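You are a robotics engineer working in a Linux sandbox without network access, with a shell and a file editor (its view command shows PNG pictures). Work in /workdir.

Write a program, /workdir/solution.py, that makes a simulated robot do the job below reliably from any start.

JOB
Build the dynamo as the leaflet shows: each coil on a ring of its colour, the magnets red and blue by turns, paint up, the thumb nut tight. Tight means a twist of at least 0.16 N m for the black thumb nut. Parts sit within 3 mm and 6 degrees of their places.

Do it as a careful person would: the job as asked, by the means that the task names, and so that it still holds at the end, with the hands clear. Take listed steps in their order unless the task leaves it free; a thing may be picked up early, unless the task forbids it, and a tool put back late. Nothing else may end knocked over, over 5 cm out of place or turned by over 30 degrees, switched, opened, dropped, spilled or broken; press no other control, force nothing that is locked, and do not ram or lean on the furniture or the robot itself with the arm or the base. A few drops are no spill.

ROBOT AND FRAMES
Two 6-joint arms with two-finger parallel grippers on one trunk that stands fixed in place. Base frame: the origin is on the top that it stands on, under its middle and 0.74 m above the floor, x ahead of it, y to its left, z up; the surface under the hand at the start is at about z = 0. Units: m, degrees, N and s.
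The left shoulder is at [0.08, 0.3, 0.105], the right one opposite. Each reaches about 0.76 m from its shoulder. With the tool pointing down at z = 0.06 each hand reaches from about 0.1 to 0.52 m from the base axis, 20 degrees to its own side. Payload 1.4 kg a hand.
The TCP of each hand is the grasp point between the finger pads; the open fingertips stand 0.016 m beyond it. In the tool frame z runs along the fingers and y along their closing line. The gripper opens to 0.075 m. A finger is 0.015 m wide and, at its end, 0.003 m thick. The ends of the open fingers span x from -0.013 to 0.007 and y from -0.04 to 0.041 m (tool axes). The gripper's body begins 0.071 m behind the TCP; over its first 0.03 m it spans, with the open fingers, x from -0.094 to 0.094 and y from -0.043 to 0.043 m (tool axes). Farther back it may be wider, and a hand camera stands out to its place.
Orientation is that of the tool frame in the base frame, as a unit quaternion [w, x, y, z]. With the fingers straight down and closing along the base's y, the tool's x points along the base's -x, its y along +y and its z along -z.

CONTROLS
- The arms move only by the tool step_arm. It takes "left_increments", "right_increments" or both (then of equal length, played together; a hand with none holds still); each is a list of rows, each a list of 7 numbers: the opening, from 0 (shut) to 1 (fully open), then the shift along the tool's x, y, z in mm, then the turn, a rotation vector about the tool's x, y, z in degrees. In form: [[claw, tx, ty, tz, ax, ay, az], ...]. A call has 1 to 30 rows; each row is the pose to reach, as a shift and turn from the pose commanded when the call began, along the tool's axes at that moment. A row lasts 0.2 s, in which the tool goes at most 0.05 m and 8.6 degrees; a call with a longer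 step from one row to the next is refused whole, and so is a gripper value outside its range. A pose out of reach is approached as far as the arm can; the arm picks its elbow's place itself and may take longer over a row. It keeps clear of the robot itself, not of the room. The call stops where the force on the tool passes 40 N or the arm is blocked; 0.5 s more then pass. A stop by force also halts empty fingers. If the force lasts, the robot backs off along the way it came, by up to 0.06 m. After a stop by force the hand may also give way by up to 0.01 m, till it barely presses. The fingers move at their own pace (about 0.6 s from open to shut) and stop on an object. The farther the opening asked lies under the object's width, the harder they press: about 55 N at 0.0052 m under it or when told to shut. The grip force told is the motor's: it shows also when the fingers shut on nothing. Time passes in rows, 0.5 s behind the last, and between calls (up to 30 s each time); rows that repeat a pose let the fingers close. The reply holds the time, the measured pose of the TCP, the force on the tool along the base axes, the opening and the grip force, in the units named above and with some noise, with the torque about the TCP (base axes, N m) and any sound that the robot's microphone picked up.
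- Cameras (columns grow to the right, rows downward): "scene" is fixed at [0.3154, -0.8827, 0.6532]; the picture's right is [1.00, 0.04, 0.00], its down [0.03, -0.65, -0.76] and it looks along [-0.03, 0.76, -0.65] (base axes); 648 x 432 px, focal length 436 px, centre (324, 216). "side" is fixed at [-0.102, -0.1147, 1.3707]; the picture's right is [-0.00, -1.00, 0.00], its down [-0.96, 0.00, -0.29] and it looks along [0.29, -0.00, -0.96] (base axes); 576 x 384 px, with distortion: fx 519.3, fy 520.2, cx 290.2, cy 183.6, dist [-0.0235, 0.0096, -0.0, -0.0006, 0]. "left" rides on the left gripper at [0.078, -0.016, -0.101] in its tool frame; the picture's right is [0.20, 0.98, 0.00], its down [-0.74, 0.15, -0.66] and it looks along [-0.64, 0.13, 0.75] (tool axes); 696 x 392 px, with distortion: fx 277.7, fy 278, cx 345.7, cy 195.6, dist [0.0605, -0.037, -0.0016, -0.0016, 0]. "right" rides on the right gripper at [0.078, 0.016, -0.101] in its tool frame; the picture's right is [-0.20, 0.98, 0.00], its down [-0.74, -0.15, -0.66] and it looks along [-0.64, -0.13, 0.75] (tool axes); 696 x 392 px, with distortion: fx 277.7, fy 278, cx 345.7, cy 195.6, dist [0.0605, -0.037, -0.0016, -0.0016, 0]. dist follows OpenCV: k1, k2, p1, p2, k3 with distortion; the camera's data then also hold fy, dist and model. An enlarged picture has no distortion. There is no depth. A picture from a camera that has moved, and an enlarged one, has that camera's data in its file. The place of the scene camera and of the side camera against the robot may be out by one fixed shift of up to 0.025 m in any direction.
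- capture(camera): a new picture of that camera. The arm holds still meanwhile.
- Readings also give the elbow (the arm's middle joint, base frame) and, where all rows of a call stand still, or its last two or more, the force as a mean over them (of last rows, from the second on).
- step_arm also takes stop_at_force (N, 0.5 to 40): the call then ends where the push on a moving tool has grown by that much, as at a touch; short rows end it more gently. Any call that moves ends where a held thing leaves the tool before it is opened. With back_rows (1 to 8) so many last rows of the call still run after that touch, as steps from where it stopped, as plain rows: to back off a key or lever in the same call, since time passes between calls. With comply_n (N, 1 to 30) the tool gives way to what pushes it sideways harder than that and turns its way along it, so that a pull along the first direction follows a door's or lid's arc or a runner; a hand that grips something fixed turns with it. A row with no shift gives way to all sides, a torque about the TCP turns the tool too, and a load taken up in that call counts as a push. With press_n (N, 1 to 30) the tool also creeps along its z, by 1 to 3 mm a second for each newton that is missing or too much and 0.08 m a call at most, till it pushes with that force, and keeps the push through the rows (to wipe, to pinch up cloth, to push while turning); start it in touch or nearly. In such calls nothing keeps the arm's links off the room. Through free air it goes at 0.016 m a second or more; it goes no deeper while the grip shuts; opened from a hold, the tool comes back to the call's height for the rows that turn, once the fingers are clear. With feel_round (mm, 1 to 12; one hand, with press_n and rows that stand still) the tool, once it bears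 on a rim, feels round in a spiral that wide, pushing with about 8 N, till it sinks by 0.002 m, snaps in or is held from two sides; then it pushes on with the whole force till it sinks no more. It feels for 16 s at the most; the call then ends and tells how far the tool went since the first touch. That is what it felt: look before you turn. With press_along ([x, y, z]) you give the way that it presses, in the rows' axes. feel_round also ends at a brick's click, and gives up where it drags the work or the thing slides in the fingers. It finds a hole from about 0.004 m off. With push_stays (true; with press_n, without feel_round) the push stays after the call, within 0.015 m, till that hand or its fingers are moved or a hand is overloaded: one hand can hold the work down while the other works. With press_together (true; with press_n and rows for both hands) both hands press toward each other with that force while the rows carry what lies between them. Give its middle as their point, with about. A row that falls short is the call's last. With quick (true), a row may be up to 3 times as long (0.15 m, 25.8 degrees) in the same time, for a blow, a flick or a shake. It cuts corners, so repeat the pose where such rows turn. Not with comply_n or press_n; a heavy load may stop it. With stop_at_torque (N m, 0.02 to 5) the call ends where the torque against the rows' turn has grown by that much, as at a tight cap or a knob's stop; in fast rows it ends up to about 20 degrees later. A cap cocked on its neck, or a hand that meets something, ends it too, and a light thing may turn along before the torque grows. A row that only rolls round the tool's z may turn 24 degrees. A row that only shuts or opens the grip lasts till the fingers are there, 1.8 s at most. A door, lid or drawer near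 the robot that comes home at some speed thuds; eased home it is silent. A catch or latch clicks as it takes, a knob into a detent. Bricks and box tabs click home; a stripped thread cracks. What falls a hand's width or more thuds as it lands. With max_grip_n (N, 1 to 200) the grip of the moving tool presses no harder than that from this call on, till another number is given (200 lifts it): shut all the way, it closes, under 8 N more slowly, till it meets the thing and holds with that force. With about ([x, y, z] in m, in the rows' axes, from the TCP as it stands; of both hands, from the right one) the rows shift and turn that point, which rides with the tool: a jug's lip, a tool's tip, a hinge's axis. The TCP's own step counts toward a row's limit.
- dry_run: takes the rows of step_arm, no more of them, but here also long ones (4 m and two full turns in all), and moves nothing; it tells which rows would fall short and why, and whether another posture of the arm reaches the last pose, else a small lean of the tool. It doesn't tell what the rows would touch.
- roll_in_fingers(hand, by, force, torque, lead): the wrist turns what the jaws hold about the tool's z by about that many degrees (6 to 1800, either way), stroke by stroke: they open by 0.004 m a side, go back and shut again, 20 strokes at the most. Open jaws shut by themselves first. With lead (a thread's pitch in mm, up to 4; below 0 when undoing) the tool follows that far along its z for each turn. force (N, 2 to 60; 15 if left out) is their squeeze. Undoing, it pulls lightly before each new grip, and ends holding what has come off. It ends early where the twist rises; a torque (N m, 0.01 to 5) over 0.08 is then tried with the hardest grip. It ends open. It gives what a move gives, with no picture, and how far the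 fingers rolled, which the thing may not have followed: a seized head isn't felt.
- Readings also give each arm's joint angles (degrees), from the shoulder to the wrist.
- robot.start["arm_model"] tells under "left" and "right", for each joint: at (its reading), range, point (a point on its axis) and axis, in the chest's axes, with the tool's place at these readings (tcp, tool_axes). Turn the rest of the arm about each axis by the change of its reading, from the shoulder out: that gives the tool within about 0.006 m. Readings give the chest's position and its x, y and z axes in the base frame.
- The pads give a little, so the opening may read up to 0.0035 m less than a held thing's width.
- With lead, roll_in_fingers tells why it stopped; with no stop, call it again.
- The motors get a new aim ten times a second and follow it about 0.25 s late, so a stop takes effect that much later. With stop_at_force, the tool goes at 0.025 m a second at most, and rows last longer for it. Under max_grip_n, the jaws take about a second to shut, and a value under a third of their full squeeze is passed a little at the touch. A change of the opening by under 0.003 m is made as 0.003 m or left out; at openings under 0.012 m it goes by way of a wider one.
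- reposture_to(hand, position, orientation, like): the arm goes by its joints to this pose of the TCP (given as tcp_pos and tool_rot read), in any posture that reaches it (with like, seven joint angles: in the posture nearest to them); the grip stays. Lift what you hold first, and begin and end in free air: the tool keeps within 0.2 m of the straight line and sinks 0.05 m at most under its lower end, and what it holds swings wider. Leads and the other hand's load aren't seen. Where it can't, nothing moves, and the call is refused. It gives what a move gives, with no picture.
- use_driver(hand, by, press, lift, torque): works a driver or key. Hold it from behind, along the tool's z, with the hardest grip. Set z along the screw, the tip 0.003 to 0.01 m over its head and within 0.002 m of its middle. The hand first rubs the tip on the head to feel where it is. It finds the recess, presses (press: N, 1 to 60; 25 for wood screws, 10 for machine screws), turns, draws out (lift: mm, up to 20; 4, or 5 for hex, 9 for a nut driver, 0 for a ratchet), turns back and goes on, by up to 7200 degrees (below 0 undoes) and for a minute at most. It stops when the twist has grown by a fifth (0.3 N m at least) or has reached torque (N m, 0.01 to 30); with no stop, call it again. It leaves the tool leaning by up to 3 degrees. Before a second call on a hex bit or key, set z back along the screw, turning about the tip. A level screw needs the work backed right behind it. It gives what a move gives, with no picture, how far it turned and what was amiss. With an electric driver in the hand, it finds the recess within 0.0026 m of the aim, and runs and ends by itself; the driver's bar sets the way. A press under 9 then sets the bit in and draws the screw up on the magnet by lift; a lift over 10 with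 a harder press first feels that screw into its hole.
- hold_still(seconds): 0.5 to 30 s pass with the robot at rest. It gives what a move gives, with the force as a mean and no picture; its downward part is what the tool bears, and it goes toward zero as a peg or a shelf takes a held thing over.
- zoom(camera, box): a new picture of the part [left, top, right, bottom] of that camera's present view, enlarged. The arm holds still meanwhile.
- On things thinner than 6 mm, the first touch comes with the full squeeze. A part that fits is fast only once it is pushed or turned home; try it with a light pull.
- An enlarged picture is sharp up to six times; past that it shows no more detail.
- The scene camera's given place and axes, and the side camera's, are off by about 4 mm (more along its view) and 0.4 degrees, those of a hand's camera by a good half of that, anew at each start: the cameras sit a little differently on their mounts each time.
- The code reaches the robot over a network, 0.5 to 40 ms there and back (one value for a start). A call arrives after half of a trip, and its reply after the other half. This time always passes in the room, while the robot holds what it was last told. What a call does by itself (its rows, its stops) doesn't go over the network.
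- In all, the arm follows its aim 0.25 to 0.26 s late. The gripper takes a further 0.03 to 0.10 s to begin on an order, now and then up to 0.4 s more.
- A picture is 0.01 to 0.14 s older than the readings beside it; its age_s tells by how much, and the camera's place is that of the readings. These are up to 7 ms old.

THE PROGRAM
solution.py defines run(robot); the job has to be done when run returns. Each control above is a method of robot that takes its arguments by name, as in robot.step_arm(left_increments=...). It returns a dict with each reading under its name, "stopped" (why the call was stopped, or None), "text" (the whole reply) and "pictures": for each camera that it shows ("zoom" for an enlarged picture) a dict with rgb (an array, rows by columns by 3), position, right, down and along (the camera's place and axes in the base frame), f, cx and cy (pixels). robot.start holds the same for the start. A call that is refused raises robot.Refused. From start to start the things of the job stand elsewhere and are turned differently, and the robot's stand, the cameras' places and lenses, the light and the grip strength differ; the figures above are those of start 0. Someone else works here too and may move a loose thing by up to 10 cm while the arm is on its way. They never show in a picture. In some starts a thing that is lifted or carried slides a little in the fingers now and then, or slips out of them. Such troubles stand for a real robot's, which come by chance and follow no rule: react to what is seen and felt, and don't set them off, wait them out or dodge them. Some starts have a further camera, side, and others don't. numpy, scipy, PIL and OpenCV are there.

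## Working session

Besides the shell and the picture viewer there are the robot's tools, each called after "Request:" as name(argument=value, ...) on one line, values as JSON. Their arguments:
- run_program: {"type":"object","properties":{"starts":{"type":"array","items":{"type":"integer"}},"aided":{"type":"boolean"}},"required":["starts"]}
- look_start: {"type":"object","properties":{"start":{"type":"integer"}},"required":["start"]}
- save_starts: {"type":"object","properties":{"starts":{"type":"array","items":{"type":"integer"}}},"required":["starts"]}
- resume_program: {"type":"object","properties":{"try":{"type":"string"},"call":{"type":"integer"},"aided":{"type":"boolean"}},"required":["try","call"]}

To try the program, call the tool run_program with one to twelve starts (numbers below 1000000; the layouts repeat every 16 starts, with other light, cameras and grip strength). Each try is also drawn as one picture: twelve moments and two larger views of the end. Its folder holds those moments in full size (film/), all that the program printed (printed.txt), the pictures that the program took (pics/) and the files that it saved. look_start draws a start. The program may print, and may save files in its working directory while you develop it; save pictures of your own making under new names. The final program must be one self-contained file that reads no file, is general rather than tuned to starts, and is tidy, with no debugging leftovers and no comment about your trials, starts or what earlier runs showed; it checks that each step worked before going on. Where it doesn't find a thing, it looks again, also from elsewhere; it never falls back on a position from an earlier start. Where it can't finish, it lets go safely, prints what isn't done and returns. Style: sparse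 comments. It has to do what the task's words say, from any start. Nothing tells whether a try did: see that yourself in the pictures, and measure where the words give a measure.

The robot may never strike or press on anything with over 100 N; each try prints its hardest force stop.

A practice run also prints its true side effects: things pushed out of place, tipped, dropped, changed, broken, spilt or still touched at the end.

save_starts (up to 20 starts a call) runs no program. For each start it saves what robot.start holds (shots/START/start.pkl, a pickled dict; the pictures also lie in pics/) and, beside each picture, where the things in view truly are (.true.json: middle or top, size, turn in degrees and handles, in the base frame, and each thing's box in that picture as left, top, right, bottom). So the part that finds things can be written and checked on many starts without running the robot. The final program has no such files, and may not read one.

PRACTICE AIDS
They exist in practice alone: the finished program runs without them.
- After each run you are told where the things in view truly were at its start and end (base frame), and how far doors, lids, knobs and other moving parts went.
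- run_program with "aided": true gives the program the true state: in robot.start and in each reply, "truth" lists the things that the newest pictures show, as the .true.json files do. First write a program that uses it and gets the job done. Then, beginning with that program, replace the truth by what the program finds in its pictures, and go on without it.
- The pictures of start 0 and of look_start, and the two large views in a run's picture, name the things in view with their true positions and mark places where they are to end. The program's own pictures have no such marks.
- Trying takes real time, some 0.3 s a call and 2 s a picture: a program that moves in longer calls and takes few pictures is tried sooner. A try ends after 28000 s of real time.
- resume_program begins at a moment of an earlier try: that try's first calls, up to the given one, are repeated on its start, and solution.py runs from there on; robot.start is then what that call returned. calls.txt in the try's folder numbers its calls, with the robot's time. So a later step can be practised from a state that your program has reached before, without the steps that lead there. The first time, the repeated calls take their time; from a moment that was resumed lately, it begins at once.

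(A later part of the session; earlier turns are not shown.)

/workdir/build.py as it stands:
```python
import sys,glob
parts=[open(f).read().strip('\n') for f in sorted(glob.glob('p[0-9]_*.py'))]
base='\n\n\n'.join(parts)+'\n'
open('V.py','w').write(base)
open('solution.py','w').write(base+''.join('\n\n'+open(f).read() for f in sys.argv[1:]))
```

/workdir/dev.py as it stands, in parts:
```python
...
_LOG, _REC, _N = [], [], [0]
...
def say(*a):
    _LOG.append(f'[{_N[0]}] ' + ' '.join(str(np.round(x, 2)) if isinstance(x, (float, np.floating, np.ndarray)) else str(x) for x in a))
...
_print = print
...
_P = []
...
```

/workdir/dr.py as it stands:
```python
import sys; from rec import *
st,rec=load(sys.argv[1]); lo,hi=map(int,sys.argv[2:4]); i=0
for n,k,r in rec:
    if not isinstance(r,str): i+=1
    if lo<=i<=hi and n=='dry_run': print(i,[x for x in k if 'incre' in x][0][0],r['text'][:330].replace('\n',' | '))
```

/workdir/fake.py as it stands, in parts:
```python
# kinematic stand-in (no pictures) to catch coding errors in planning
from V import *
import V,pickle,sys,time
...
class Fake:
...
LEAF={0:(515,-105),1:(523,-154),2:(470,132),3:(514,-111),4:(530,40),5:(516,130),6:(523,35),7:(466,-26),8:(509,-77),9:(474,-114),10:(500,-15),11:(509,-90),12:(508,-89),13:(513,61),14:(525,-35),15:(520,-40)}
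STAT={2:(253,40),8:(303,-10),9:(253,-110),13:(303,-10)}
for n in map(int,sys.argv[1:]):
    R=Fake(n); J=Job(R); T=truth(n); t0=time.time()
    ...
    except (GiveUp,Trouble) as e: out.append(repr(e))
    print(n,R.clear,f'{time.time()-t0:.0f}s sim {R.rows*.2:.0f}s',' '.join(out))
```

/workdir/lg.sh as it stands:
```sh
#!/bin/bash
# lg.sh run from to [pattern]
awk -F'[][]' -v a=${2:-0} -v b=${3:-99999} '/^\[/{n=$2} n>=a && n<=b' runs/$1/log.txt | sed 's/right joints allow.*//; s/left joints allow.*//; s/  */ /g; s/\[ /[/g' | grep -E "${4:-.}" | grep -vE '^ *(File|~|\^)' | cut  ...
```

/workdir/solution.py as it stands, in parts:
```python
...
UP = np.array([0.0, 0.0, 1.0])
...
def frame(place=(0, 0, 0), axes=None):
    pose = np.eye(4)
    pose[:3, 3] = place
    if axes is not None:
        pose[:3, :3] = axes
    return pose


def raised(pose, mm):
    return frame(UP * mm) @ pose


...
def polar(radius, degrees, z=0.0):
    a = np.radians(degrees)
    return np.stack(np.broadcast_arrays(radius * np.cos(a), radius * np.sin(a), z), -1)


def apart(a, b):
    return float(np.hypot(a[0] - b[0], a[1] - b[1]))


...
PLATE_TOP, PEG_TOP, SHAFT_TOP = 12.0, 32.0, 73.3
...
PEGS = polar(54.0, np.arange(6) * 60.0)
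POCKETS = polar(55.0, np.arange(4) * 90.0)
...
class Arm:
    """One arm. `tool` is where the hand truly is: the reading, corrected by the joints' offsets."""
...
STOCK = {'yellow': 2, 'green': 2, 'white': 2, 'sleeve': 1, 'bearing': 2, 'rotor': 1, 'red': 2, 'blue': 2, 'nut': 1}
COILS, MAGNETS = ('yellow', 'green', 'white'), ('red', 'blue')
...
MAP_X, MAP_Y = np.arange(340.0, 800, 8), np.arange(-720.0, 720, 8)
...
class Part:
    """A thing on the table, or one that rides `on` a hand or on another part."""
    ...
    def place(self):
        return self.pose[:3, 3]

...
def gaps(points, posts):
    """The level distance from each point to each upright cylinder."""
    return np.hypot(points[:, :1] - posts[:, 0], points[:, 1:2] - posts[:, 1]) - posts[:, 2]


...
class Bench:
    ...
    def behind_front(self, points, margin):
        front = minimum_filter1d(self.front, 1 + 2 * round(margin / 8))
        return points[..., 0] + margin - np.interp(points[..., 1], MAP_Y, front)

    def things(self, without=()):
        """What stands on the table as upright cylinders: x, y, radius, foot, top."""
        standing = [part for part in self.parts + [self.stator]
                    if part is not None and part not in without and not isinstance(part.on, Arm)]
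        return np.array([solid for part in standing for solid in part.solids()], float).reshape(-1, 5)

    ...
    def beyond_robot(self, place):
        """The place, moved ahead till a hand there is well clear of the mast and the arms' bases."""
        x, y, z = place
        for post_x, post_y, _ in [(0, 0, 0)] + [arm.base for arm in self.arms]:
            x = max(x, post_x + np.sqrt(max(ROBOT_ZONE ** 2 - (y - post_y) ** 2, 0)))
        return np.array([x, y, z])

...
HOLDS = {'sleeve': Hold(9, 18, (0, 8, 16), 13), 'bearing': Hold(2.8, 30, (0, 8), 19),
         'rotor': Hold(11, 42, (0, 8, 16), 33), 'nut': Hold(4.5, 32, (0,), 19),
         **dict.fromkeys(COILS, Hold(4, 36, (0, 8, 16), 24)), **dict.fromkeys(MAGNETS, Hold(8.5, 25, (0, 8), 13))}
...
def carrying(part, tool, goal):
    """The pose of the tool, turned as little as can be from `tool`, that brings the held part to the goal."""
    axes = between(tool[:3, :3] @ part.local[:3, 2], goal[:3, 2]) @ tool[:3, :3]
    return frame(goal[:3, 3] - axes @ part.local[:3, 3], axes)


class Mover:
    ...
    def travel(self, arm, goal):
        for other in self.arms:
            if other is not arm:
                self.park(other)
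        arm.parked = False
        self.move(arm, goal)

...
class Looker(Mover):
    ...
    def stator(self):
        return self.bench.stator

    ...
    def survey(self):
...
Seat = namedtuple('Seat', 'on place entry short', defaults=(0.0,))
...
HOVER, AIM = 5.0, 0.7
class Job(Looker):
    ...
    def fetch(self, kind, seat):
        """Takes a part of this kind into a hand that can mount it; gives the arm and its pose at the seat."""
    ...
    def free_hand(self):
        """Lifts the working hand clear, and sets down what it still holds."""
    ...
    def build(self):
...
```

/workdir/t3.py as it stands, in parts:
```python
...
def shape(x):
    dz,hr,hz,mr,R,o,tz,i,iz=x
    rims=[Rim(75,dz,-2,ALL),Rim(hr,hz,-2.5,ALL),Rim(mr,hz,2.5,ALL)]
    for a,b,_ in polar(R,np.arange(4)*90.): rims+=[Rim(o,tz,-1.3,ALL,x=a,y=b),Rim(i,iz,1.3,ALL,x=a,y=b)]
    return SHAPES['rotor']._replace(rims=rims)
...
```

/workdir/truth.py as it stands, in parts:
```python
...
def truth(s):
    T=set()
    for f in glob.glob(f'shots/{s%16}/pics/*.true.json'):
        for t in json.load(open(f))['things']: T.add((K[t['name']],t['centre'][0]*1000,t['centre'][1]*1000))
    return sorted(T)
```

```bash
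cd /workdir && W=200 ./lg.sh 015_start33 135 172 "plan|pick|PRINT|close_look|hand_over|set_down|mount"; python3 dr.py 015_start33 135 160 | cut -c1-160; echo; W=200 ./lg.sh 015_start48 505 545 "plan|pick|PRINT|close_look|hand_over|set_down|mount|survey"; W=200 ./lg.sh 015_start48 0 40 "nut"
```

```text
[135] << plan white@[155.3 -64.7 0. ] seat(stator,[-27. -47. 12.]) = (right, 0, [275.04 -258.62 32. ] tilt [180. 0.] yaw 121.0)
[135] >> pick right white@[155.3 -64.7 0. ] 0 -70.00
[138] << close_look right white@[154.6 -62. 1.8] fit([154.71 -61.76 2.42] tilt [0.29 0.19] yaw -0.0 q 1.00/0.98 n 149)
[156] << mount = white@[276.6 -258.2 12. ]
[156] >> mount yellow seat(stator,[27. -47. 12.])
[156] << plan yellow@[311.5 139.4 0. ] seat(stator,[27. -47. 12.]) = (right, 0, [330.59 -257.99 32. ] tilt [180. 0.] yaw -171.1)
[156] >> pick right yellow@[311.5 139.4 0. ] 0 0.00
[159] << close_look right yellow@[308.1 148.1 1.1] fit([308.49 147.65 3.16] tilt [1.11 1. ] yaw 0.0 q 1.00/0.98 n 144)
[159] !! pick Trouble there is no way to take the yellow
[159] PRINT Trying again: there is no way to take the yellow.
[162] << plan yellow@[308.1 148.1 1.1] seat(stator,[27. -47. 12.]) = (right, 16, [327.93 -259.46 33.31] tilt [-79.19 143.61] yaw -151.1)
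[162] >> pick right yellow@[308.1 148.1 1.1] 16 20.22
[164] << close_look right yellow@[309.6 146.2 0.3] fit([309.64 146.18 0.57] tilt [1.36 0.56] yaw 0.1 q 1.00/1.00 n 158)
135 r every row is in reach
136 r every row is in reach

[524] !! hand_over Trouble the nut is out of reach
[524] PRINT Trying again: the nut is out of reach.
 blue@[275.6 -402.7 0. ] 1.0 missing ['green', 'nut'] [726. 726. 720. 720. 726. 726. 726. 528. 528. 528. 528. 536. 536. 536. 720. 720. 726. 726. 726. 726. 726. 726. 726.] [array([-0.26, 0.37, -0.45, 0
```

```bash
cd /workdir && cat > x_near.py <<'E'
# dev: go through fetch with phantom parts at hard places
def _build(J):
    J.survey()
    B = J.bench
    rng = np.random.default_rng(int(J.stator.place[1] * 1e6) % 99991)
    real = list(B.parts)
    J.recover = lambda k: None; J.close_look = lambda a, p: None; J.look_in_hand = lambda a: None; J.rehearse = lambda *a: None
    grip = Arm.grip
    now = [None]
    Arm.grip = lambda a, o, f=None: grip(a, o if o else HOLDS[now[0].kind].width - 1, f)
    B.loose = lambda *k: [now[0]] if now[0] in B.parts else []
    cases = []
    for _ in range(3000):
        p = real[rng.integers(len(real))]
        q = p.place + polar(rng.uniform(50, 100), rng.uniform(0, 360)); r = p.shape.radius
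        if gaps(q[None], B.things()).min() < r + 12 or apart(q, (0, 0)) < 62 + r or q[0] < 30 + r / 2 or B.behind_front(q, r + 10) > 0: continue
        d = min(apart(q, a.base) for a in J.arms)
        if d < 95 + r or q[1] > J.stator.place[1] + 540 - r or q[1] < -620: continue
        hard = B.beyond_robot(q)[0] - q[0] > 45 or (d > 530 or B.behind_front(q, r + 25) > 0) and rng.random() < 0.15
        if hard and all(apart(q, c.place) > 30 for c in cases): cases.append(Part(p.kind, frame(q)))
        if len(cases) == 11: break
    for part in cases:
        now[0] = part; B.parts.append(part); q = part.place.copy(); res = 'FAIL'; why = []
        seat = Seat(J.stator, PEGS[rng.integers(6)] + UP * PLATE_TOP, PEG_TOP) if part.kind in COILS else Seat(J.stator, (POCKETS[rng.integers(4)] if part.kind in MAGNETS else 0) + UP * 40, SHAFT_TOP)
        say('CASE', part.kind, q)
        for attempt in range(4):
            try:
                if attempt: J.free_hand()
                arm, tool = J.fetch(part.kind, seat)
                J.travel(arm, carrying(part, tool, raised(seat.on.pose @ frame(seat.place), seat.entry - seat.place[2] + HOVER + 14)))
                arm.load = None; res = 'ok'
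                break
            except (Trouble, GiveUp) as e:
                why.append(str(e)); say('PRINT', e)
                if isinstance(e, GiveUp): break
        for a in J.arms: a.load = None
        if part in B.parts: B.parts.remove(part)
        say('RESULT', res, part.kind, q[:2].round(), why)
        if res != 'ok': _P.append(f'{part.kind}{q[:2].round().astype(int).tolist()}')
Job.build = _build
Job.left_to_do = lambda s: ''
E
python3 build.py dev.py x_near.py && cat > t20.py <<'E'
# smoke test of x_near on the kinematic stand-in
import sys,re
src=open('fake.py').read().split('for n in map')[0].replace('from V import *','from solution import *')
exec(src)
import solution as S_
for n in map(int,sys.argv[1:]):
    R=Fake(n); J=Job(R); T=truth(n); t0=time.time()
    S=[t[1:] for t in T if t[0]=='stator'] or [STAT[n]]
    J.bench.stator=Part('stator',frame((*S[0],0))); J.bench.parts=[Part(k,frame((x,y,0))) for k,x,y in T if k in STOCK]
    lx,ly=LEAF[n]; J.bench.front[:]=lx+190; J.bench.front[abs(MAP_Y-ly)<214]=lx; R.leaf=(lx,ly); R.clear=(999,); R.what=''
    J.survey=lambda:None; J.right.tips_found=J.left.tips_found=True
    g=Arm.grip; J.build(); Arm.grip=g
    S_._print(n,R.clear,f'{time.time()-t0:.0f}s sim {R.rows*.2:.0f}s'); S_._print('\n'.join(l for l in S_._LOG if 'RESULT' in l)); S_._LOG.clear()
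E
OMP_NUM_THREADS=1 python3 t20.py 12 9 4
```

```text
12 (32, '') 3s sim 111s
[0] RESULT ok red [ 172. -279.] []
[0] RESULT ok blue [ 216. -316.] []
[0] RESULT ok blue [ 101. -180.] []
[0] RESULT ok nut [ 575. -529.] []
[0] RESULT ok blue [ 178. -181.] []
[0] RESULT ok yellow [ 64. 147.] []
[0] RESULT ok green [104. -45.] []
[0] RESULT ok white [106.  17.] []
[0] RESULT ok blue [ 149. -407.] []
[0] RESULT ok white [138.  -4.] []
[0] RESULT ok yellow [167. 263.] []
9 (94, '') 3s sim 109s
[0] RESULT ok red [  64. -103.] []
[0] RESULT ok red [107. -95.] []
[0] RESULT ok white [121. 154.] []
[0] RESULT ok blue [ 174. -360.] []
[0] RESULT ok blue [  77. -416.] []
[0] RESULT ok bearing [76. 57.] []
[0] RESULT ok white [119. 116.] []
[0] RESULT ok blue [ 125. -450.] []
[0] RESULT ok red [ 82. -76.] []
[0] RESULT ok white [137.  79.] []
[0] RESULT ok bearing [141. -51.] []
4 (34, '') 3s sim 108s
[0] RESULT ok white [176. 319.] []
[0] RESULT ok red [118.  69.] []
[0] RESULT ok red [141. -79.] []
[0] RESULT ok sleeve [ 75. 411.] []
[0] RESULT ok yellow [208. 307.] []
[0] RESULT ok sleeve [123. 446.] []
[0] RESULT ok white [173. 201.] []
[0] RESULT ok yellow [181. 412.] []
[0] RESULT ok green [127. 177.] []
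[0] RESULT ok bearing [622. 450.] []
[0] RESULT ok red [ 73. -20.] []
```

Request:
run_program(starts=[12,9,4,2,1,8,10,5], aided=true)

```text
start 12: the program ran to its end; ended at 212 s after 507 calls; force stops 0; side effects: none; picture: runs/020_start12/film.png
truly, at the start (base frame, m): yellow coil middle [0.43, 0.087, 0.009], turned -97.0 degrees; green coil middle [0.178, -0.05, 0.009], turned -170.0 degrees; white coil middle [0.35, 0.033, 0.009], turned 155.0 degrees; yellow coil middle [0.142, 0.187, 0.009], turned 112.0 degrees; green coil middle [0.425, 0.019, 0.009], turned 141.0 degrees; white coil middle [0.188, 0.026, 0.009], turned -129.0 degrees; brass shaft sleeve middle [0.38, 0.16, 0.012], turned -32.0 degrees; rotor bearing middle [0.446, -0.102, 0.005], turned 62.0 degrees; magnet rotor middle [0.385, -0.33, 0.013], turned -88.0 degrees; rotor bearing middle [0.371, 0.096, 0.005], turned -174.0 degrees; red rotor magnet middle [0.223, -0.228, 0.008], turned -135.0 degrees; blue rotor magnet middle [0.154, -0.238, 0.008], turned -178.0 degrees; red rotor magnet middle [0.268, -0.342, 0.008], turned -90.0 degrees; blue rotor magnet middle [0.194, -0.354, 0.008], turned -171.0 degrees; black thumb nut middle [0.508, -0.483, 0.008], turned -2.0 degrees; stator plate middle [0.303, -0.11, 0.037], turned -90.0 degrees
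truly, at the end (base frame, m): yellow coil middle [0.43, 0.087, 0.009], turned -97.0 degrees; green coil middle [0.178, -0.05, 0.009], turned -170.0 degrees; white coil middle [0.35, 0.033, 0.009], turned 155.0 degrees; yellow coil middle [0.142, 0.187, 0.009], turned 112.0 degrees; green coil middle [0.425, 0.019, 0.009], turned 141.0 degrees; white coil middle [0.188, 0.026, 0.009], turned -129.0 degrees; brass shaft sleeve middle [0.38, 0.16, 0.012], turned -32.0 degrees; rotor bearing middle [0.446, -0.102, 0.005], turned 62.0 degrees; magnet rotor middle [0.385, -0.33, 0.013], turned -88.0 degrees; rotor bearing middle [0.371, 0.096, 0.005], turned -174.0 degrees; red rotor magnet middle [0.223, -0.228, 0.008], turned -135.0 degrees; blue rotor magnet middle [0.154, -0.238, 0.008], turned -178.0 degrees; red rotor magnet middle [0.268, -0.342, 0.008], turned -90.0 degrees; blue rotor magnet middle [0.194, -0.354, 0.008], turned -171.0 degrees; black thumb nut middle [0.508, -0.483, 0.008], turned -2.0 degrees; stator plate middle [0.303, -0.11, 0.037], turned -90.0 degrees
yellow[51, 180]|The dynamo is built.

start 9: the program ran to its end; ended at 176 s after 146 calls; force stops 0; side effects: none; picture: runs/020_start9/film.png
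truly, at the start (base frame, m): yellow coil middle [0.374, 0.13, 0.009], turned -70.0 degrees; green coil middle [0.245, 0.02, 0.009], turned -94.0 degrees; white coil middle [0.304, 0.054, 0.009], turned 16.0 degrees; yellow coil middle [0.138, 0.249, 0.009], turned -123.0 degrees; green coil middle [0.275, 0.127, 0.009], turned -147.0 degrees; white coil middle [0.195, 0.149, 0.009], turned 163.0 degrees; brass shaft sleeve middle [0.401, 0.028, 0.012], turned -180.0 degrees; rotor bearing middle [0.118, 0.017, 0.005], turned -9.0 degrees; magnet rotor middle [0.364, -0.291, 0.013], turned -94.0 degrees; rotor bearing middle [0.387, -0.08, 0.005], turned -55.0 degrees; red rotor magnet middle [0.054, -0.155, 0.008], turned 122.0 degrees; blue rotor magnet middle [0.153, -0.407, 0.008], turned 55.0 degrees; red rotor magnet middle [0.211, -0.353, 0.008], turned 44.0 degrees; blue rotor magnet middle [0.34, -0.425, 0.008], turned -46.0 degrees; black thumb nut middle [0.418, -0.525, 0.008], turned 41.0 degrees; dynamo leaflet middle [0.57, -0.114, 0.133], turned -89.0 degrees
truly, at the end (base frame, m): yellow coil middle [0.374, 0.13, 0.009], turned -70.0 degrees; green coil middle [0.245, 0.02, 0.009], turned -94.0 degrees; white coil middle [0.304, 0.054, 0.009], turned 16.0 degrees; yellow coil middle [0.138, 0.249, 0.009], turned -123.0 degrees; green coil middle [0.275, 0.127, 0.009], turned -147.0 degrees; white coil middle [0.195, 0.149, 0.009], turned 163.0 degrees; brass shaft sleeve middle [0.401, 0.028, 0.012], turned -180.0 degrees; rotor bearing middle [0.118, 0.017, 0.005], turned -9.0 degrees; magnet rotor middle [0.364, -0.291, 0.013], turned -94.0 degrees; rotor bearing middle [0.387, -0.08, 0.005], turned -55.0 degrees; red rotor magnet middle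 [0.054, -0.155, 0.008], turned 122.0 degrees; blue rotor magnet middle [0.153, -0.407, 0.008], turned 55.0 degrees; red rotor magnet middle [0.211, -0.353, 0.008], turned 44.0 degrees; blue rotor magnet middle [0.34, -0.425, 0.008], turned -46.0 degrees; black thumb nut middle [0.418, -0.525, 0.008], turned 41.0 degrees; stator plate middle [0.253, -0.11, 0.037], turned -90.0 degrees
The dynamo is built.

start 4: the program ran to its end; ended at 194 s after 380 calls; force stops 0; side effects: none; picture: runs/020_start4/film.png
truly, at the start (base frame, m): yellow coil middle [0.319, 0.317, 0.009], turned -89.0 degrees; green coil middle [0.174, 0.134, 0.009], turned -94.0 degrees; white coil middle [0.448, 0.179, 0.009], turned 55.0 degrees; yellow coil middle [0.222, 0.365, 0.009], turned 63.0 degrees; green coil middle [0.403, 0.378, 0.009], turned -98.0 degrees; white coil middle [0.24, 0.268, 0.009], turned 51.0 degrees; brass shaft sleeve middle [0.142, 0.397, 0.012], turned -95.0 degrees; rotor bearing middle [0.58, 0.365, 0.005], turned 88.0 degrees; magnet rotor middle [0.392, -0.103, 0.013], turned -97.0 degrees; rotor bearing middle [0.444, 0.035, 0.005], turned -175.0 degrees; red rotor magnet middle [0.134, 0.008, 0.008], turned -71.0 degrees; blue rotor magnet middle [0.275, -0.159, 0.008], turned -19.0 degrees; red rotor magnet middle [0.194, -0.091, 0.008], turned -16.0 degrees; blue rotor magnet middle [0.238, -0.258, 0.008], turned 150.0 degrees; black thumb nut middle [0.31, -0.351, 0.008], turned 8.0 degrees; stator plate middle [0.303, 0.09, 0.037], turned -90.0 degrees
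truly, at the end (base frame, m): yellow coil middle [0.319, 0.317, 0.009], turned -89.0 degrees; green coil middle [0.174, 0.134, 0.009], turned -94.0 degrees; white coil middle [0.448, 0.179, 0.009], turned 55.0 degrees; yellow coil middle [0.222, 0.365, 0.009], turned 63.0 degrees; green coil middle [0.403, 0.378, 0.009], turned -98.0 degrees; white coil middle [0.24, 0.268, 0.009], turned 51.0 degrees; brass shaft sleeve middle [0.142, 0.397, 0.012], turned -95.0 degrees; rotor bearing middle [0.58, 0.365, 0.005], turned 88.0 degrees; magnet rotor middle [0.392, -0.103, 0.013], turned -97.0 degrees; rotor bearing middle [0.444, 0.035, 0.005], turned -175.0 degrees; red rotor magnet middle [0.134, 0.008, 0.008], turned -71.0 degrees; blue rotor magnet middle [0.275, -0.159, 0.008], turned -19.0 degrees; red rotor magnet middle [0.273, -0.091, 0.008], turned -16.0 degrees; blue rotor magnet middle [0.238, -0.258, 0.008], turned 150.0 degrees; black thumb nut middle [0.31, -0.351, 0.008], turned 8.0 degrees; stator plate middle [0.303, 0.09, 0.037], turned -90.0 degrees
sleeve[106, 411]|The dynamo is built.

start 2: the program ran to its end; ended at 279 s after 520 calls; force stops 0; side effects: none; picture: runs/020_start2/film.png
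truly, at the start (base frame, m): yellow coil middle [0.306, 0.261, 0.009], turned -94.0 degrees; green coil middle [0.128, 0.127, 0.009], turned -74.0 degrees; white coil middle [0.344, 0.176, 0.009], turned -111.0 degrees; yellow coil middle [0.33, 0.395, 0.009], turned 99.0 degrees; green coil middle [0.208, 0.392, 0.009], turned -68.0 degrees; white coil middle [0.199, 0.251, 0.009], turned 13.0 degrees; brass shaft sleeve middle [0.285, 0.199, 0.012], turned 160.0 degrees; rotor bearing middle [0.418, 0.202, 0.005], turned 69.0 degrees; magnet rotor middle [0.357, -0.144, 0.013], turned -172.0 degrees; rotor bearing middle [0.428, 0.325, 0.005], turned -172.0 degrees; red rotor magnet middle [0.077, 0.018, 0.008], turned -24.0 degrees; blue rotor magnet middle [0.039, -0.154, 0.008], turned 140.0 degrees; red rotor magnet middle [0.141, -0.165, 0.008], turned 174.0 degrees; blue rotor magnet middle [0.224, -0.232, 0.008], turned -154.0 degrees; black thumb nut middle [0.364, -0.319, 0.008], turned 155.0 degrees; dynamo leaflet middle [0.566, 0.132, 0.133], turned -90.0 degrees
truly, at the end (base frame, m): yellow coil middle [0.306, 0.261, 0.009], turned -94.0 degrees; green coil middle [0.128, 0.127, 0.009], turned -74.0 degrees; white coil middle [0.344, 0.176, 0.009], turned -111.0 degrees; yellow coil middle [0.33, 0.395, 0.009], turned 99.0 degrees; green coil middle [0.208, 0.392, 0.009], turned -68.0 degrees; white coil middle [0.199, 0.251, 0.009], turned 13.0 degrees; brass shaft sleeve middle [0.285, 0.199, 0.012], turned 160.0 degrees; rotor bearing middle [0.418, 0.202, 0.005], turned 69.0 degrees; magnet rotor middle [0.357, -0.144, 0.013], turned -172.0 degrees; rotor bearing middle [0.428, 0.325, 0.005], turned -172.0 degrees; red rotor magnet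 middle [0.077, 0.018, 0.008], turned -24.0 degrees; blue rotor magnet middle [0.039, -0.154, 0.008], turned 140.0 degrees; red rotor magnet middle [0.141, -0.165, 0.008], turned 174.0 degrees; blue rotor magnet middle [0.224, -0.232, 0.008], turned -154.0 degrees; black thumb nut middle [0.364, -0.319, 0.008], turned 155.0 degrees; stator plate middle [0.253, 0.04, 0.037], turned -90.0 degrees
The dynamo is built.

start 1: the program ran to its end; ended at 166 s after 132 calls; force stops 0; side effects: none; picture: runs/020_start1/film.png
truly, at the start (base frame, m): yellow coil middle [0.415, 0.022, 0.009], turned 95.0 degrees; green coil middle [0.076, -0.08, 0.009], turned -87.0 degrees; yellow coil middle [0.307, 0.146, 0.009], turned 68.0 degrees; green coil middle [0.379, 0.158, 0.009], turned 134.0 degrees; white coil middle [0.157, -0.062, 0.009], turned 100.0 degrees; brass shaft sleeve middle [0.21, 0.005, 0.012], turned 74.0 degrees; rotor bearing middle [0.503, 0.092, 0.005], turned 106.0 degrees; magnet rotor middle [0.402, -0.419, 0.013], turned 22.0 degrees; rotor bearing middle [0.478, 0.022, 0.005], turned 3.0 degrees; red rotor magnet middle [0.179, -0.283, 0.008], turned -132.0 degrees; blue rotor magnet middle [0.152, -0.367, 0.008], turned -174.0 degrees; red rotor magnet middle [0.205, -0.432, 0.008], turned -122.0 degrees; blue rotor magnet middle [0.246, -0.517, 0.008], turned 40.0 degrees; black thumb nut middle [0.269, -0.449, 0.008], turned -79.0 degrees; stator plate middle [0.303, -0.21, 0.037], turned -90.0 degrees; dynamo leaflet middle [0.619, -0.154, 0.133], turned -91.0 degrees
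truly, at the end (base frame, m): yellow coil middle [0.415, 0.022, 0.009], turned 95.0 degrees; green coil middle [0.076, -0.08, 0.009], turned -87.0 degrees; white coil middle [0.286, -0.057, 0.009], turned 102.0 degrees; yellow coil middle [0.307, 0.146, 0.009], turned 68.0 degrees; green coil middle [0.379, 0.158, 0.009], turned 134.0 degrees; white coil middle [0.157, -0.062, 0.009], turned 100.0 degrees; brass shaft sleeve middle [0.21, 0.005, 0.012], turned 74.0 degrees; rotor bearing middle [0.503, 0.092, 0.005], turned 106.0 degrees; magnet rotor middle [0.402, -0.419, 0.013], turned 22.0 degrees; rotor bearing middle [0.478, 0.022, 0.005], turned 3.0 degrees; red rotor magnet middle [0.179, -0.283, 0.008], turned -132.0 degrees; blue rotor magnet middle [0.152, -0.367, 0.008], turned -174.0 degrees; red rotor magnet middle [0.205, -0.432, 0.008], turned -122.0 degrees; blue rotor magnet middle [0.246, -0.517, 0.008], turned 40.0 degrees; black thumb nut middle [0.269, -0.449, 0.008], turned -79.0 degrees; stator plate middle [0.303, -0.21, 0.037], turned -90.0 degrees
The dynamo is built.

start 8: the program ran to its end; ended at 205 s after 295 calls; force stops 0; side effects: none; picture: runs/020_start8/film.png
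truly, at the start (base frame, m): yellow coil middle [0.366, 0.239, 0.009], turned -44.0 degrees; green coil middle [0.284, 0.132, 0.009], turned -121.0 degrees; white coil middle [0.442, 0.048, 0.009], turned -144.0 degrees; yellow coil middle [0.189, 0.374, 0.009], turned 57.0 degrees; green coil middle [0.508, 0.189, 0.009], turned 82.0 degrees; white coil middle [0.157, 0.199, 0.009], turned -29.0 degrees; brass shaft sleeve middle [0.418, 0.315, 0.012], turned -7.0 degrees; rotor bearing middle [0.428, 0.377, 0.005], turned 38.0 degrees; magnet rotor middle [0.405, -0.231, 0.013], turned -97.0 degrees; rotor bearing middle [0.098, 0.047, 0.005], turned -139.0 degrees; red rotor magnet middle [0.138, -0.07, 0.008], turned -94.0 degrees; blue rotor magnet middle [0.051, -0.1, 0.008], turned -94.0 degrees; red rotor magnet middle [0.217, -0.135, 0.008], turned -146.0 degrees; blue rotor magnet middle [0.34, -0.412, 0.008], turned 66.0 degrees; black thumb nut middle [0.404, -0.381, 0.008], turned -77.0 degrees; dynamo leaflet middle [0.605, -0.077, 0.133], turned -90.0 degrees
truly, at the end (base frame, m): yellow coil middle [0.366, 0.239, 0.009], turned -44.0 degrees; green coil middle [0.284, 0.132, 0.009], turned -121.0 degrees; white coil middle [0.442, 0.048, 0.009], turned -144.0 degrees; yellow coil middle [0.269, 0.34, 0.009], turned 58.0 degrees; green coil middle [0.508, 0.189, 0.009], turned 82.0 degrees; white coil middle [0.157, 0.199, 0.009], turned -29.0 degrees; brass shaft sleeve middle [0.418, 0.315, 0.012], turned -7.0 degrees; rotor bearing middle [0.428, 0.377, 0.005], turned 38.0 degrees; magnet rotor middle [0.405, -0.231, 0.013], turned -97.0 degrees; rotor bearing middle [0.098, 0.047, 0.005], turned -139.0 degrees; red rotor magnet middle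 [0.138, -0.07, 0.008], turned -94.0 degrees; blue rotor magnet middle [0.051, -0.1, 0.008], turned -94.0 degrees; red rotor magnet middle [0.217, -0.135, 0.008], turned -146.0 degrees; blue rotor magnet middle [0.34, -0.412, 0.008], turned 66.0 degrees; black thumb nut middle [0.404, -0.381, 0.008], turned -77.0 degrees; stator plate middle [0.303, -0.01, 0.037], turned -90.0 degrees
The dynamo is built.

start 10: the program ran to its end; ended at 213 s after 346 calls; force stops 0; side effects: none; picture: runs/020_start10/film.png
truly, at the start (base frame, m): yellow coil middle [0.329, 0.288, 0.009], turned -11.0 degrees; green coil middle [0.115, 0.158, 0.009], turned -115.0 degrees; white coil middle [0.235, 0.126, 0.009], turned 14.0 degrees; yellow coil middle [0.277, 0.413, 0.009], turned -10.0 degrees; green coil middle [0.365, 0.226, 0.009], turned -141.0 degrees; white coil middle [0.319, 0.135, 0.009], turned -87.0 degrees; brass shaft sleeve middle [0.262, 0.352, 0.012], turned 108.0 degrees; rotor bearing middle [0.266, 0.207, 0.005], turned 118.0 degrees; magnet rotor middle [0.396, -0.22, 0.013], turned -87.0 degrees; rotor bearing middle [0.467, 0.257, 0.005], turned 167.0 degrees; red rotor magnet middle [0.157, -0.098, 0.008], turned -57.0 degrees; blue rotor magnet middle [0.049, -0.109, 0.008], turned -135.0 degrees; red rotor magnet middle [0.191, -0.173, 0.008], turned 80.0 degrees; blue rotor magnet middle [0.268, -0.378, 0.008], turned 130.0 degrees; black thumb nut middle [0.469, -0.387, 0.008], turned 123.0 degrees; stator plate middle [0.303, -0.01, 0.037], turned -90.0 degrees
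truly, at the end (base frame, m): yellow coil middle [0.329, 0.288, 0.009], turned -11.0 degrees; green coil middle [0.115, 0.158, 0.009], turned -115.0 degrees; white coil middle [0.235, 0.126, 0.009], turned 14.0 degrees; yellow coil middle [0.277, 0.413, 0.009], turned -10.0 degrees; green coil middle [0.365, 0.226, 0.009], turned -141.0 degrees; white coil middle [0.319, 0.135, 0.009], turned -87.0 degrees; brass shaft sleeve middle [0.262, 0.352, 0.012], turned 108.0 degrees; rotor bearing middle [0.266, 0.207, 0.005], turned 118.0 degrees; magnet rotor middle [0.396, -0.22, 0.013], turned -87.0 degrees; rotor bearing middle [0.467, 0.257, 0.005], turned 167.0 degrees; red rotor magnet middle [0.157, -0.098, 0.008], turned -57.0 degrees; blue rotor magnet middle [0.049, -0.109, 0.008], turned -135.0 degrees; red rotor magnet middle [0.191, -0.173, 0.008], turned 80.0 degrees; blue rotor magnet middle [0.268, -0.378, 0.008], turned 130.0 degrees; black thumb nut middle [0.469, -0.387, 0.008], turned 123.0 degrees; stator plate middle [0.303, -0.01, 0.037], turned -90.0 degrees
blue[61, -187]|The dynamo is built.

start 5: the program ran to its end; ended at 218 s after 212 calls; force stops 0; side effects: none; picture: runs/020_start5/film.png
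truly, at the start (base frame, m): yellow coil middle [0.369, 0.324, 0.009], turned -140.0 degrees; green coil middle [0.122, 0.148, 0.009], turned -160.0 degrees; white coil middle [0.405, 0.258, 0.009], turned -104.0 degrees; yellow coil middle [0.192, 0.44, 0.009], turned 118.0 degrees; green coil middle [0.342, 0.392, 0.009], turned 162.0 degrees; white coil middle [0.179, 0.326, 0.009], turned -134.0 degrees; brass shaft sleeve middle [0.526, 0.369, 0.012], turned -125.0 degrees; rotor bearing middle [0.455, 0.168, 0.005], turned 63.0 degrees; magnet rotor middle [0.378, -0.149, 0.013], turned -91.0 degrees; rotor bearing middle [0.395, 0.476, 0.005], turned 73.0 degrees; red rotor magnet middle [0.205, -0.025, 0.008], turned -79.0 degrees; blue rotor magnet middle [0.188, -0.134, 0.008], turned -56.0 degrees; red rotor magnet middle [0.101, -0.026, 0.008], turned -41.0 degrees; blue rotor magnet middle [0.117, -0.222, 0.008], turned 117.0 degrees; black thumb nut middle [0.256, -0.26, 0.008], turned -91.0 degrees; stator plate middle [0.303, 0.09, 0.037], turned -90.0 degrees
truly, at the end (base frame, m): yellow coil middle [0.369, 0.324, 0.009], turned -140.0 degrees; green coil middle [0.122, 0.148, 0.009], turned -160.0 degrees; white coil middle [0.405, 0.258, 0.009], turned -104.0 degrees; yellow coil middle [0.192, 0.44, 0.009], turned 118.0 degrees; green coil middle [0.342, 0.392, 0.009], turned 162.0 degrees; white coil middle [0.179, 0.326, 0.009], turned -134.0 degrees; brass shaft sleeve middle [0.526, 0.369, 0.012], turned -125.0 degrees; rotor bearing middle [0.455, 0.168, 0.005], turned 63.0 degrees; magnet rotor middle [0.378, -0.149, 0.013], turned -91.0 degrees; rotor bearing middle [0.395, 0.476, 0.005], turned 73.0 degrees; red rotor magnet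 middle [0.205, -0.025, 0.008], turned -79.0 degrees; blue rotor magnet middle [0.188, -0.134, 0.008], turned -56.0 degrees; red rotor magnet middle [0.101, -0.026, 0.008], turned -41.0 degrees; blue rotor magnet middle [0.117, -0.222, 0.008], turned 117.0 degrees; black thumb nut middle [0.256, -0.26, 0.008], turned -91.0 degrees; stator plate middle [0.303, 0.09, 0.037], turned -90.0 degrees
The dynamo is built.
```

```bash
cd /workdir; for r in runs/020_start*; do echo $r; grep RESULT $r/log.txt | sed 's/  */ /g; s/RESULT//' | cut -c1-200 | awk '{printf "%s;", $0} END {print ""}'; done
```

```text
runs/020_start1
[35]  ok sleeve [152. 40.] [];[45]  ok red [ 191. -215.] [];[52]  ok green [ 100. -139.] [];[59]  ok red [ 123. -458.] [];[75]  ok red [ 193. -364.] [];[89]  ok blue [ 74. -430.] [];[97]  ok red [ 119. -404.] [];[104]  ok green [107. -35.] [];[111]  ok sleeve [112. -0.] [];[118]  ok sleeve [116. 36.] [];[131]  ok red [ 201. -335.] [];
runs/020_start10
[37]  ok green [120. 91.] [];[53]  ok red [ 110. -179.] [];[65]  ok bearing [200. 289.] [];[75]  ok red [ 98. -105.] [];[85]  ok white [169. 179.] [];[97]  ok red [ 112. -139.] [];[109]  ok bearing [191. 234.] [];[118]  ok green [ 74. 109.] [];[136]  ok green [147. 211.] [];[281]  FAIL blue [ 61. -187.] ['the right arm did not get through', 'the right arm did not get through', 'the right arm did not get through', 'the right arm did not get through'];[345]  ok blue [ 191. -330.] ['the right arm did not get through'];
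runs/020_start12
[35]  ok green [108. 15.] [];[44]  ok red [ 203. -314.] [];[53]  ok green [111. -73.] [];[385]  FAIL yellow [ 51. 180.] ['the yellow is out of reach', 'the yellow was not found'];[401]  ok yellow [ 83. 130.] [];[456]  ok yellow [ 90. 177.] [];[464]  ok green [ 120. -105.] [];[476]  ok yellow [187. 254.] [];[484]  ok blue [ 173. -428.] [];[493]  ok green [142. -9.] [];[506]  ok blue [ 119. -428.] [];
runs/020_start2
[36]  ok red [141. 31.] [];[334]  ok blue [ 90. -184.] ['the right arm did not get through'];[353]  ok blue [ 102. -139.] ['the left arm did not get through'];[402]  ok white [175. 299.] ['the left arm did not get through'];[415]  ok blue [ 184. -252.] [];[448]  ok green [ 82. 102.] ['the fingers met something beside the green', 'the fingers missed the green'];[472]  ok blue [ 64. -84.] ['the fingers missed the blue'];[485]  ok green [49. 95.] [];[494]  ok red [150. -30.] [];[504]  ok red [ 182. -216.] [];[519]  ok white [168. 204.] [];
runs/020_start4
[40]  ok red [ 168. -174.] [];[274]  FAIL sleeve [106. 411.] ['the sleeve is out of reach', 'the sleeve was not found'];[282]  ok red [88. 79.] [];[289]  ok red [123. -80.] [];[313]  ok green [131. 170.] [];[321]  ok green [ 92. 119.] [];[333]  ok yellow [178. 351.] [];[349]  ok red [89. 31.] [];[358]  ok blue [ 205. -345.] [];[370]  ok sleeve [132. 463.] [];[379]  ok blue [ 192. -204.] [];
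runs/020_start5
[54]  ok nut [ 180. -249.] [];[67]  ok green [ 49. 176.] [];[74]  ok white [207. 251.] [];[86]  ok yellow [201. 360.] [];[104]  ok blue [ 195. -211.] [];[165]  ok blue [ 71. -167.] [];[172]  ok red [ 98. -104.] [];[179]  ok red [148. 49.] [];[187]  ok red [92. 72.] [];[194]  ok white [162. 371.] [];[211]  ok green [163. 219.] [];
runs/020_start8
[39]  ok blue [ 120. -140.] [];[47]  ok red [ 59. -129.] [];[55]  ok bearing [125. -20.] [];[196]  ok yellow [124. 400.] [];[211]  ok bearing [126. 134.] [];[222]  ok yellow [126. 432.] [];[230]  ok white [191. 256.] [];[244]  ok bearing [58. 90.] [];[252]  ok red [152. 31.] [];[267]  ok blue [ 75. -47.] [];[294]  ok blue [ 49. -161.] [];
runs/020_start9
[42]  ok yellow [176. 201.] [];[50]  ok green [156. 35.] [];[59]  ok bearing [130. 62.] [];[67]  ok red [ 105. -114.] [];[79]  ok yellow [199. 275.] [];[90]  ok bearing [125. 101.] [];[103]  ok red [ 179. -262.] [];[111]  ok green [155. -15.] [];[129]  ok red [ 98. -199.] [];[136]  ok red [ 185. -407.] [];[145]  ok bearing [137. -45.] [];
```

```bash
cd /workdir && W=330 ./lg.sh 020_start2 36 472 "PRINT|CASE|plan|hand_over|pick|set_down|short|stopped|RESULT" | cut -c1-330 | head -70
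```

```text
[36] RESULT ok red [141. 31.] []
[36] CASE blue [90.11 -184.4 0. ]
[47] << plan blue@[90.1 -184.4 0. ] seat(stator,[-55. 0. 40.]) = (right, 0, [206.65 39.96 64.5 ] tilt [180. 0.] yaw -113.3)
[47] >> pick right blue@[90.1 -184.4 0. ] 0 0.00
[55] step r 13 [0.51 223.1 109.83 110.65 1.42 0.07 -58.67] -> [96.6 -184.2 44.3] F [-0.7 -1. -1.1] w 38.1 t 68.0 stopped in row 13 (right hand): the arm was blocked (arm near the robot's body); the commanded pose is now the measured one stops so far: 1
[55] !! pick Trouble the right arm did not get through
[55] PRINT the right arm did not get through
[116] << plan blue@[90.1 -184.4 0. ] seat(stator,[-55. 0. 40.])
[116] >> hand_over blue@[90.1 -184.4 0. ]
[314] >> pick left blue@[90.1 -184.4 0. ] 30 0.00
[322] >> set_down left [180. -75. 0.] [178.32 -69.76 25.86] tilt [142.85 45.75] yaw 107.8
[328] << plan blue@[181.2 -75.2 0. ] seat(stator,[-55. 0. 40.]) = (right, 0, [206.65 39.96 64.5 ] tilt [180. 0.] yaw -113.3)
[328] >> pick right blue@[181.2 -75.2 0. ] 0 0.00
[334] RESULT ok blue [90. -184.] ['the right arm did not get through']
[334] CASE blue [101.55 -139. 0. ]
[337] << plan blue@[101.6 -139. 0. ] seat(stator,[55. 0. 40.]) = (left, 0, [316.65 40.49 64.5 ] tilt [180. 0.] yaw 134.7)
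[337] >> pick left blue@[101.6 -139. 0. ] 0 0.00
[340] step l 19 [0.51 194.1 -414.96 125.14 -1.81 3.74 114.75] -> [122.5 -124.3 60. ] F [3.2 -2.7 2.3] w 37.7 t 128.4 left hand out of reach, approached as far as the arm can: row 18 (row 18: the arm would meet the other arm; short by 0.017 m and 2.0 degrees) | the left forearm leant on something, up to 12 N | stops so far: 1
[341] !! pick Trouble the left arm did not get through
[341] PRINT the left arm did not get through
[347] << plan blue@[101.6 -139. 0. ] seat(stator,[55. 0. 40.]) = (left, 0, [316.65 40.49 64.5 ] tilt [180. 0.] yaw 134.7)
[347] >> pick left blue@[101.6 -139. 0. ] 0 0.00
[353] RESULT ok blue [102. -139.] ['the left arm did not get through']
[353] CASE white [174.75 299.09 0. ]
[359] << plan white@[174.8 299.1 0. ] seat(stator,[54. 0. 12.]) = (left, 0, [315.65 40.49 32. ] tilt [180. 0.] yaw 134.6)
[359] >> pick left white@[174.8 299.1 0. ] 0 0.00
[366] step l 12 [0.65 276.56 86.03 81.24 0.6 -1.27 15.62] -> [190.5 298. 50.3] F [-1.3 -0.8 -1.9] w 48.6 t 146.1 stopped in row 12 (left hand): the arm was blocked (arm near the robot's body); the commanded pose is now the measured one stops so far: 2
[366] !! pick Trouble the left arm did not get through
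[366] PRINT the left arm did not get through
[383] << plan white@[174.8 299.1 0. ] seat(stator,[54. 0. 12.]) = (left, 0, [315.65 40.49 32. ] tilt [180. 0.] yaw 134.6)
[383] >> pick left white@[174.8 299.1 0. ] 0 0.00
[402] RESULT ok white [175. 299.] ['the left arm did not get through']
[402] CASE blue [183.64 -251.68 0. ]
[406] << plan blue@[183.6 -251.7 0. ] seat(stator,[-0. -55. 40.]) = (right, 0, [261.92 -14.77 64.5 ] tilt [180. 0.] yaw -125.3)
[406] >> pick right blue@[183.6 -251.7 0. ] 0 0.00
[415] RESULT ok blue [184. -252.] []
[415] CASE green [82.22 101.59 0. ]
[417] << plan green@[82.2 101.6 0. ] seat(stator,[54. 0. 12.]) = (left, 0, [315.65 40.49 32. ] tilt [180. 0.] yaw 134.6)
[417] >> pick left green@[82.2 101.6 0. ] 0 0.00
[421] step l 4 [0.65 -0.77 2.53 26.25 -0.56 0.17 0.35] {'stop_at_force': 22} -> [74.3 112.3 39. ] F [4. 0.4 8.2] w 48.3 t 181.8 stopped in row 4 (left hand): the force on the tool changed by as much as was asked (hand on the robot's body); the commanded pose now lies on the row's line, as far along as the tool got stops so far: 
[421] !! pick Trouble the fingers met something beside the green
[421] PRINT the fingers met something beside the green
[428] << plan green@[82.2 101.6 0. ] seat(stator,[54. 0. 12.]) = (right, 0, [315.65 40.49 32. ] tilt [180. 0.] yaw -126.9)
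[428] >> pick right green@[82.2 101.6 0. ] 0 0.00
[435] !! pick Trouble the fingers missed the green
[435] PRINT the fingers missed the green
[442] << plan green@[82.2 101.6 0. ] seat(stator,[54. 0. 12.]) = (right, 0, [315.65 40.49 32. ] tilt [180. 0.] yaw -126.9)
[442] >> pick right green@[82.2 101.6 0. ] 0 0.00
[448] RESULT ok green [82. 102.] ['the fingers met something beside the green', 'the fingers missed the green']
[448] CASE blue [64.06 -84.26 0. ]
[451] << plan blue@[64.1 -84.3 0. ] seat(stator,[0. 55. 40.]) = (left, 0, [261.39 95.23 64.5 ] tilt [180. 0.] yaw 134.5)
[451] >> pick left blue@[64.1 -84.3 0. ] 0 0.00
[458] !! pick Trouble the fingers missed the blue
[458] PRINT the fingers missed the blue
[466] << plan blue@[64.1 -84.3 0. ] seat(stator,[0. 55. 40.]) = (left, 0, [261.39 95.23 64.5 ] tilt [180. 0.] yaw 134.5)
[466] >> pick left blue@[64.1 -84.3 0. ] 0 0.00
[472] RESULT ok blue [64. -84.] ['the fingers missed the blue']
[472] CASE green [49.23 94.8 0. ]
```

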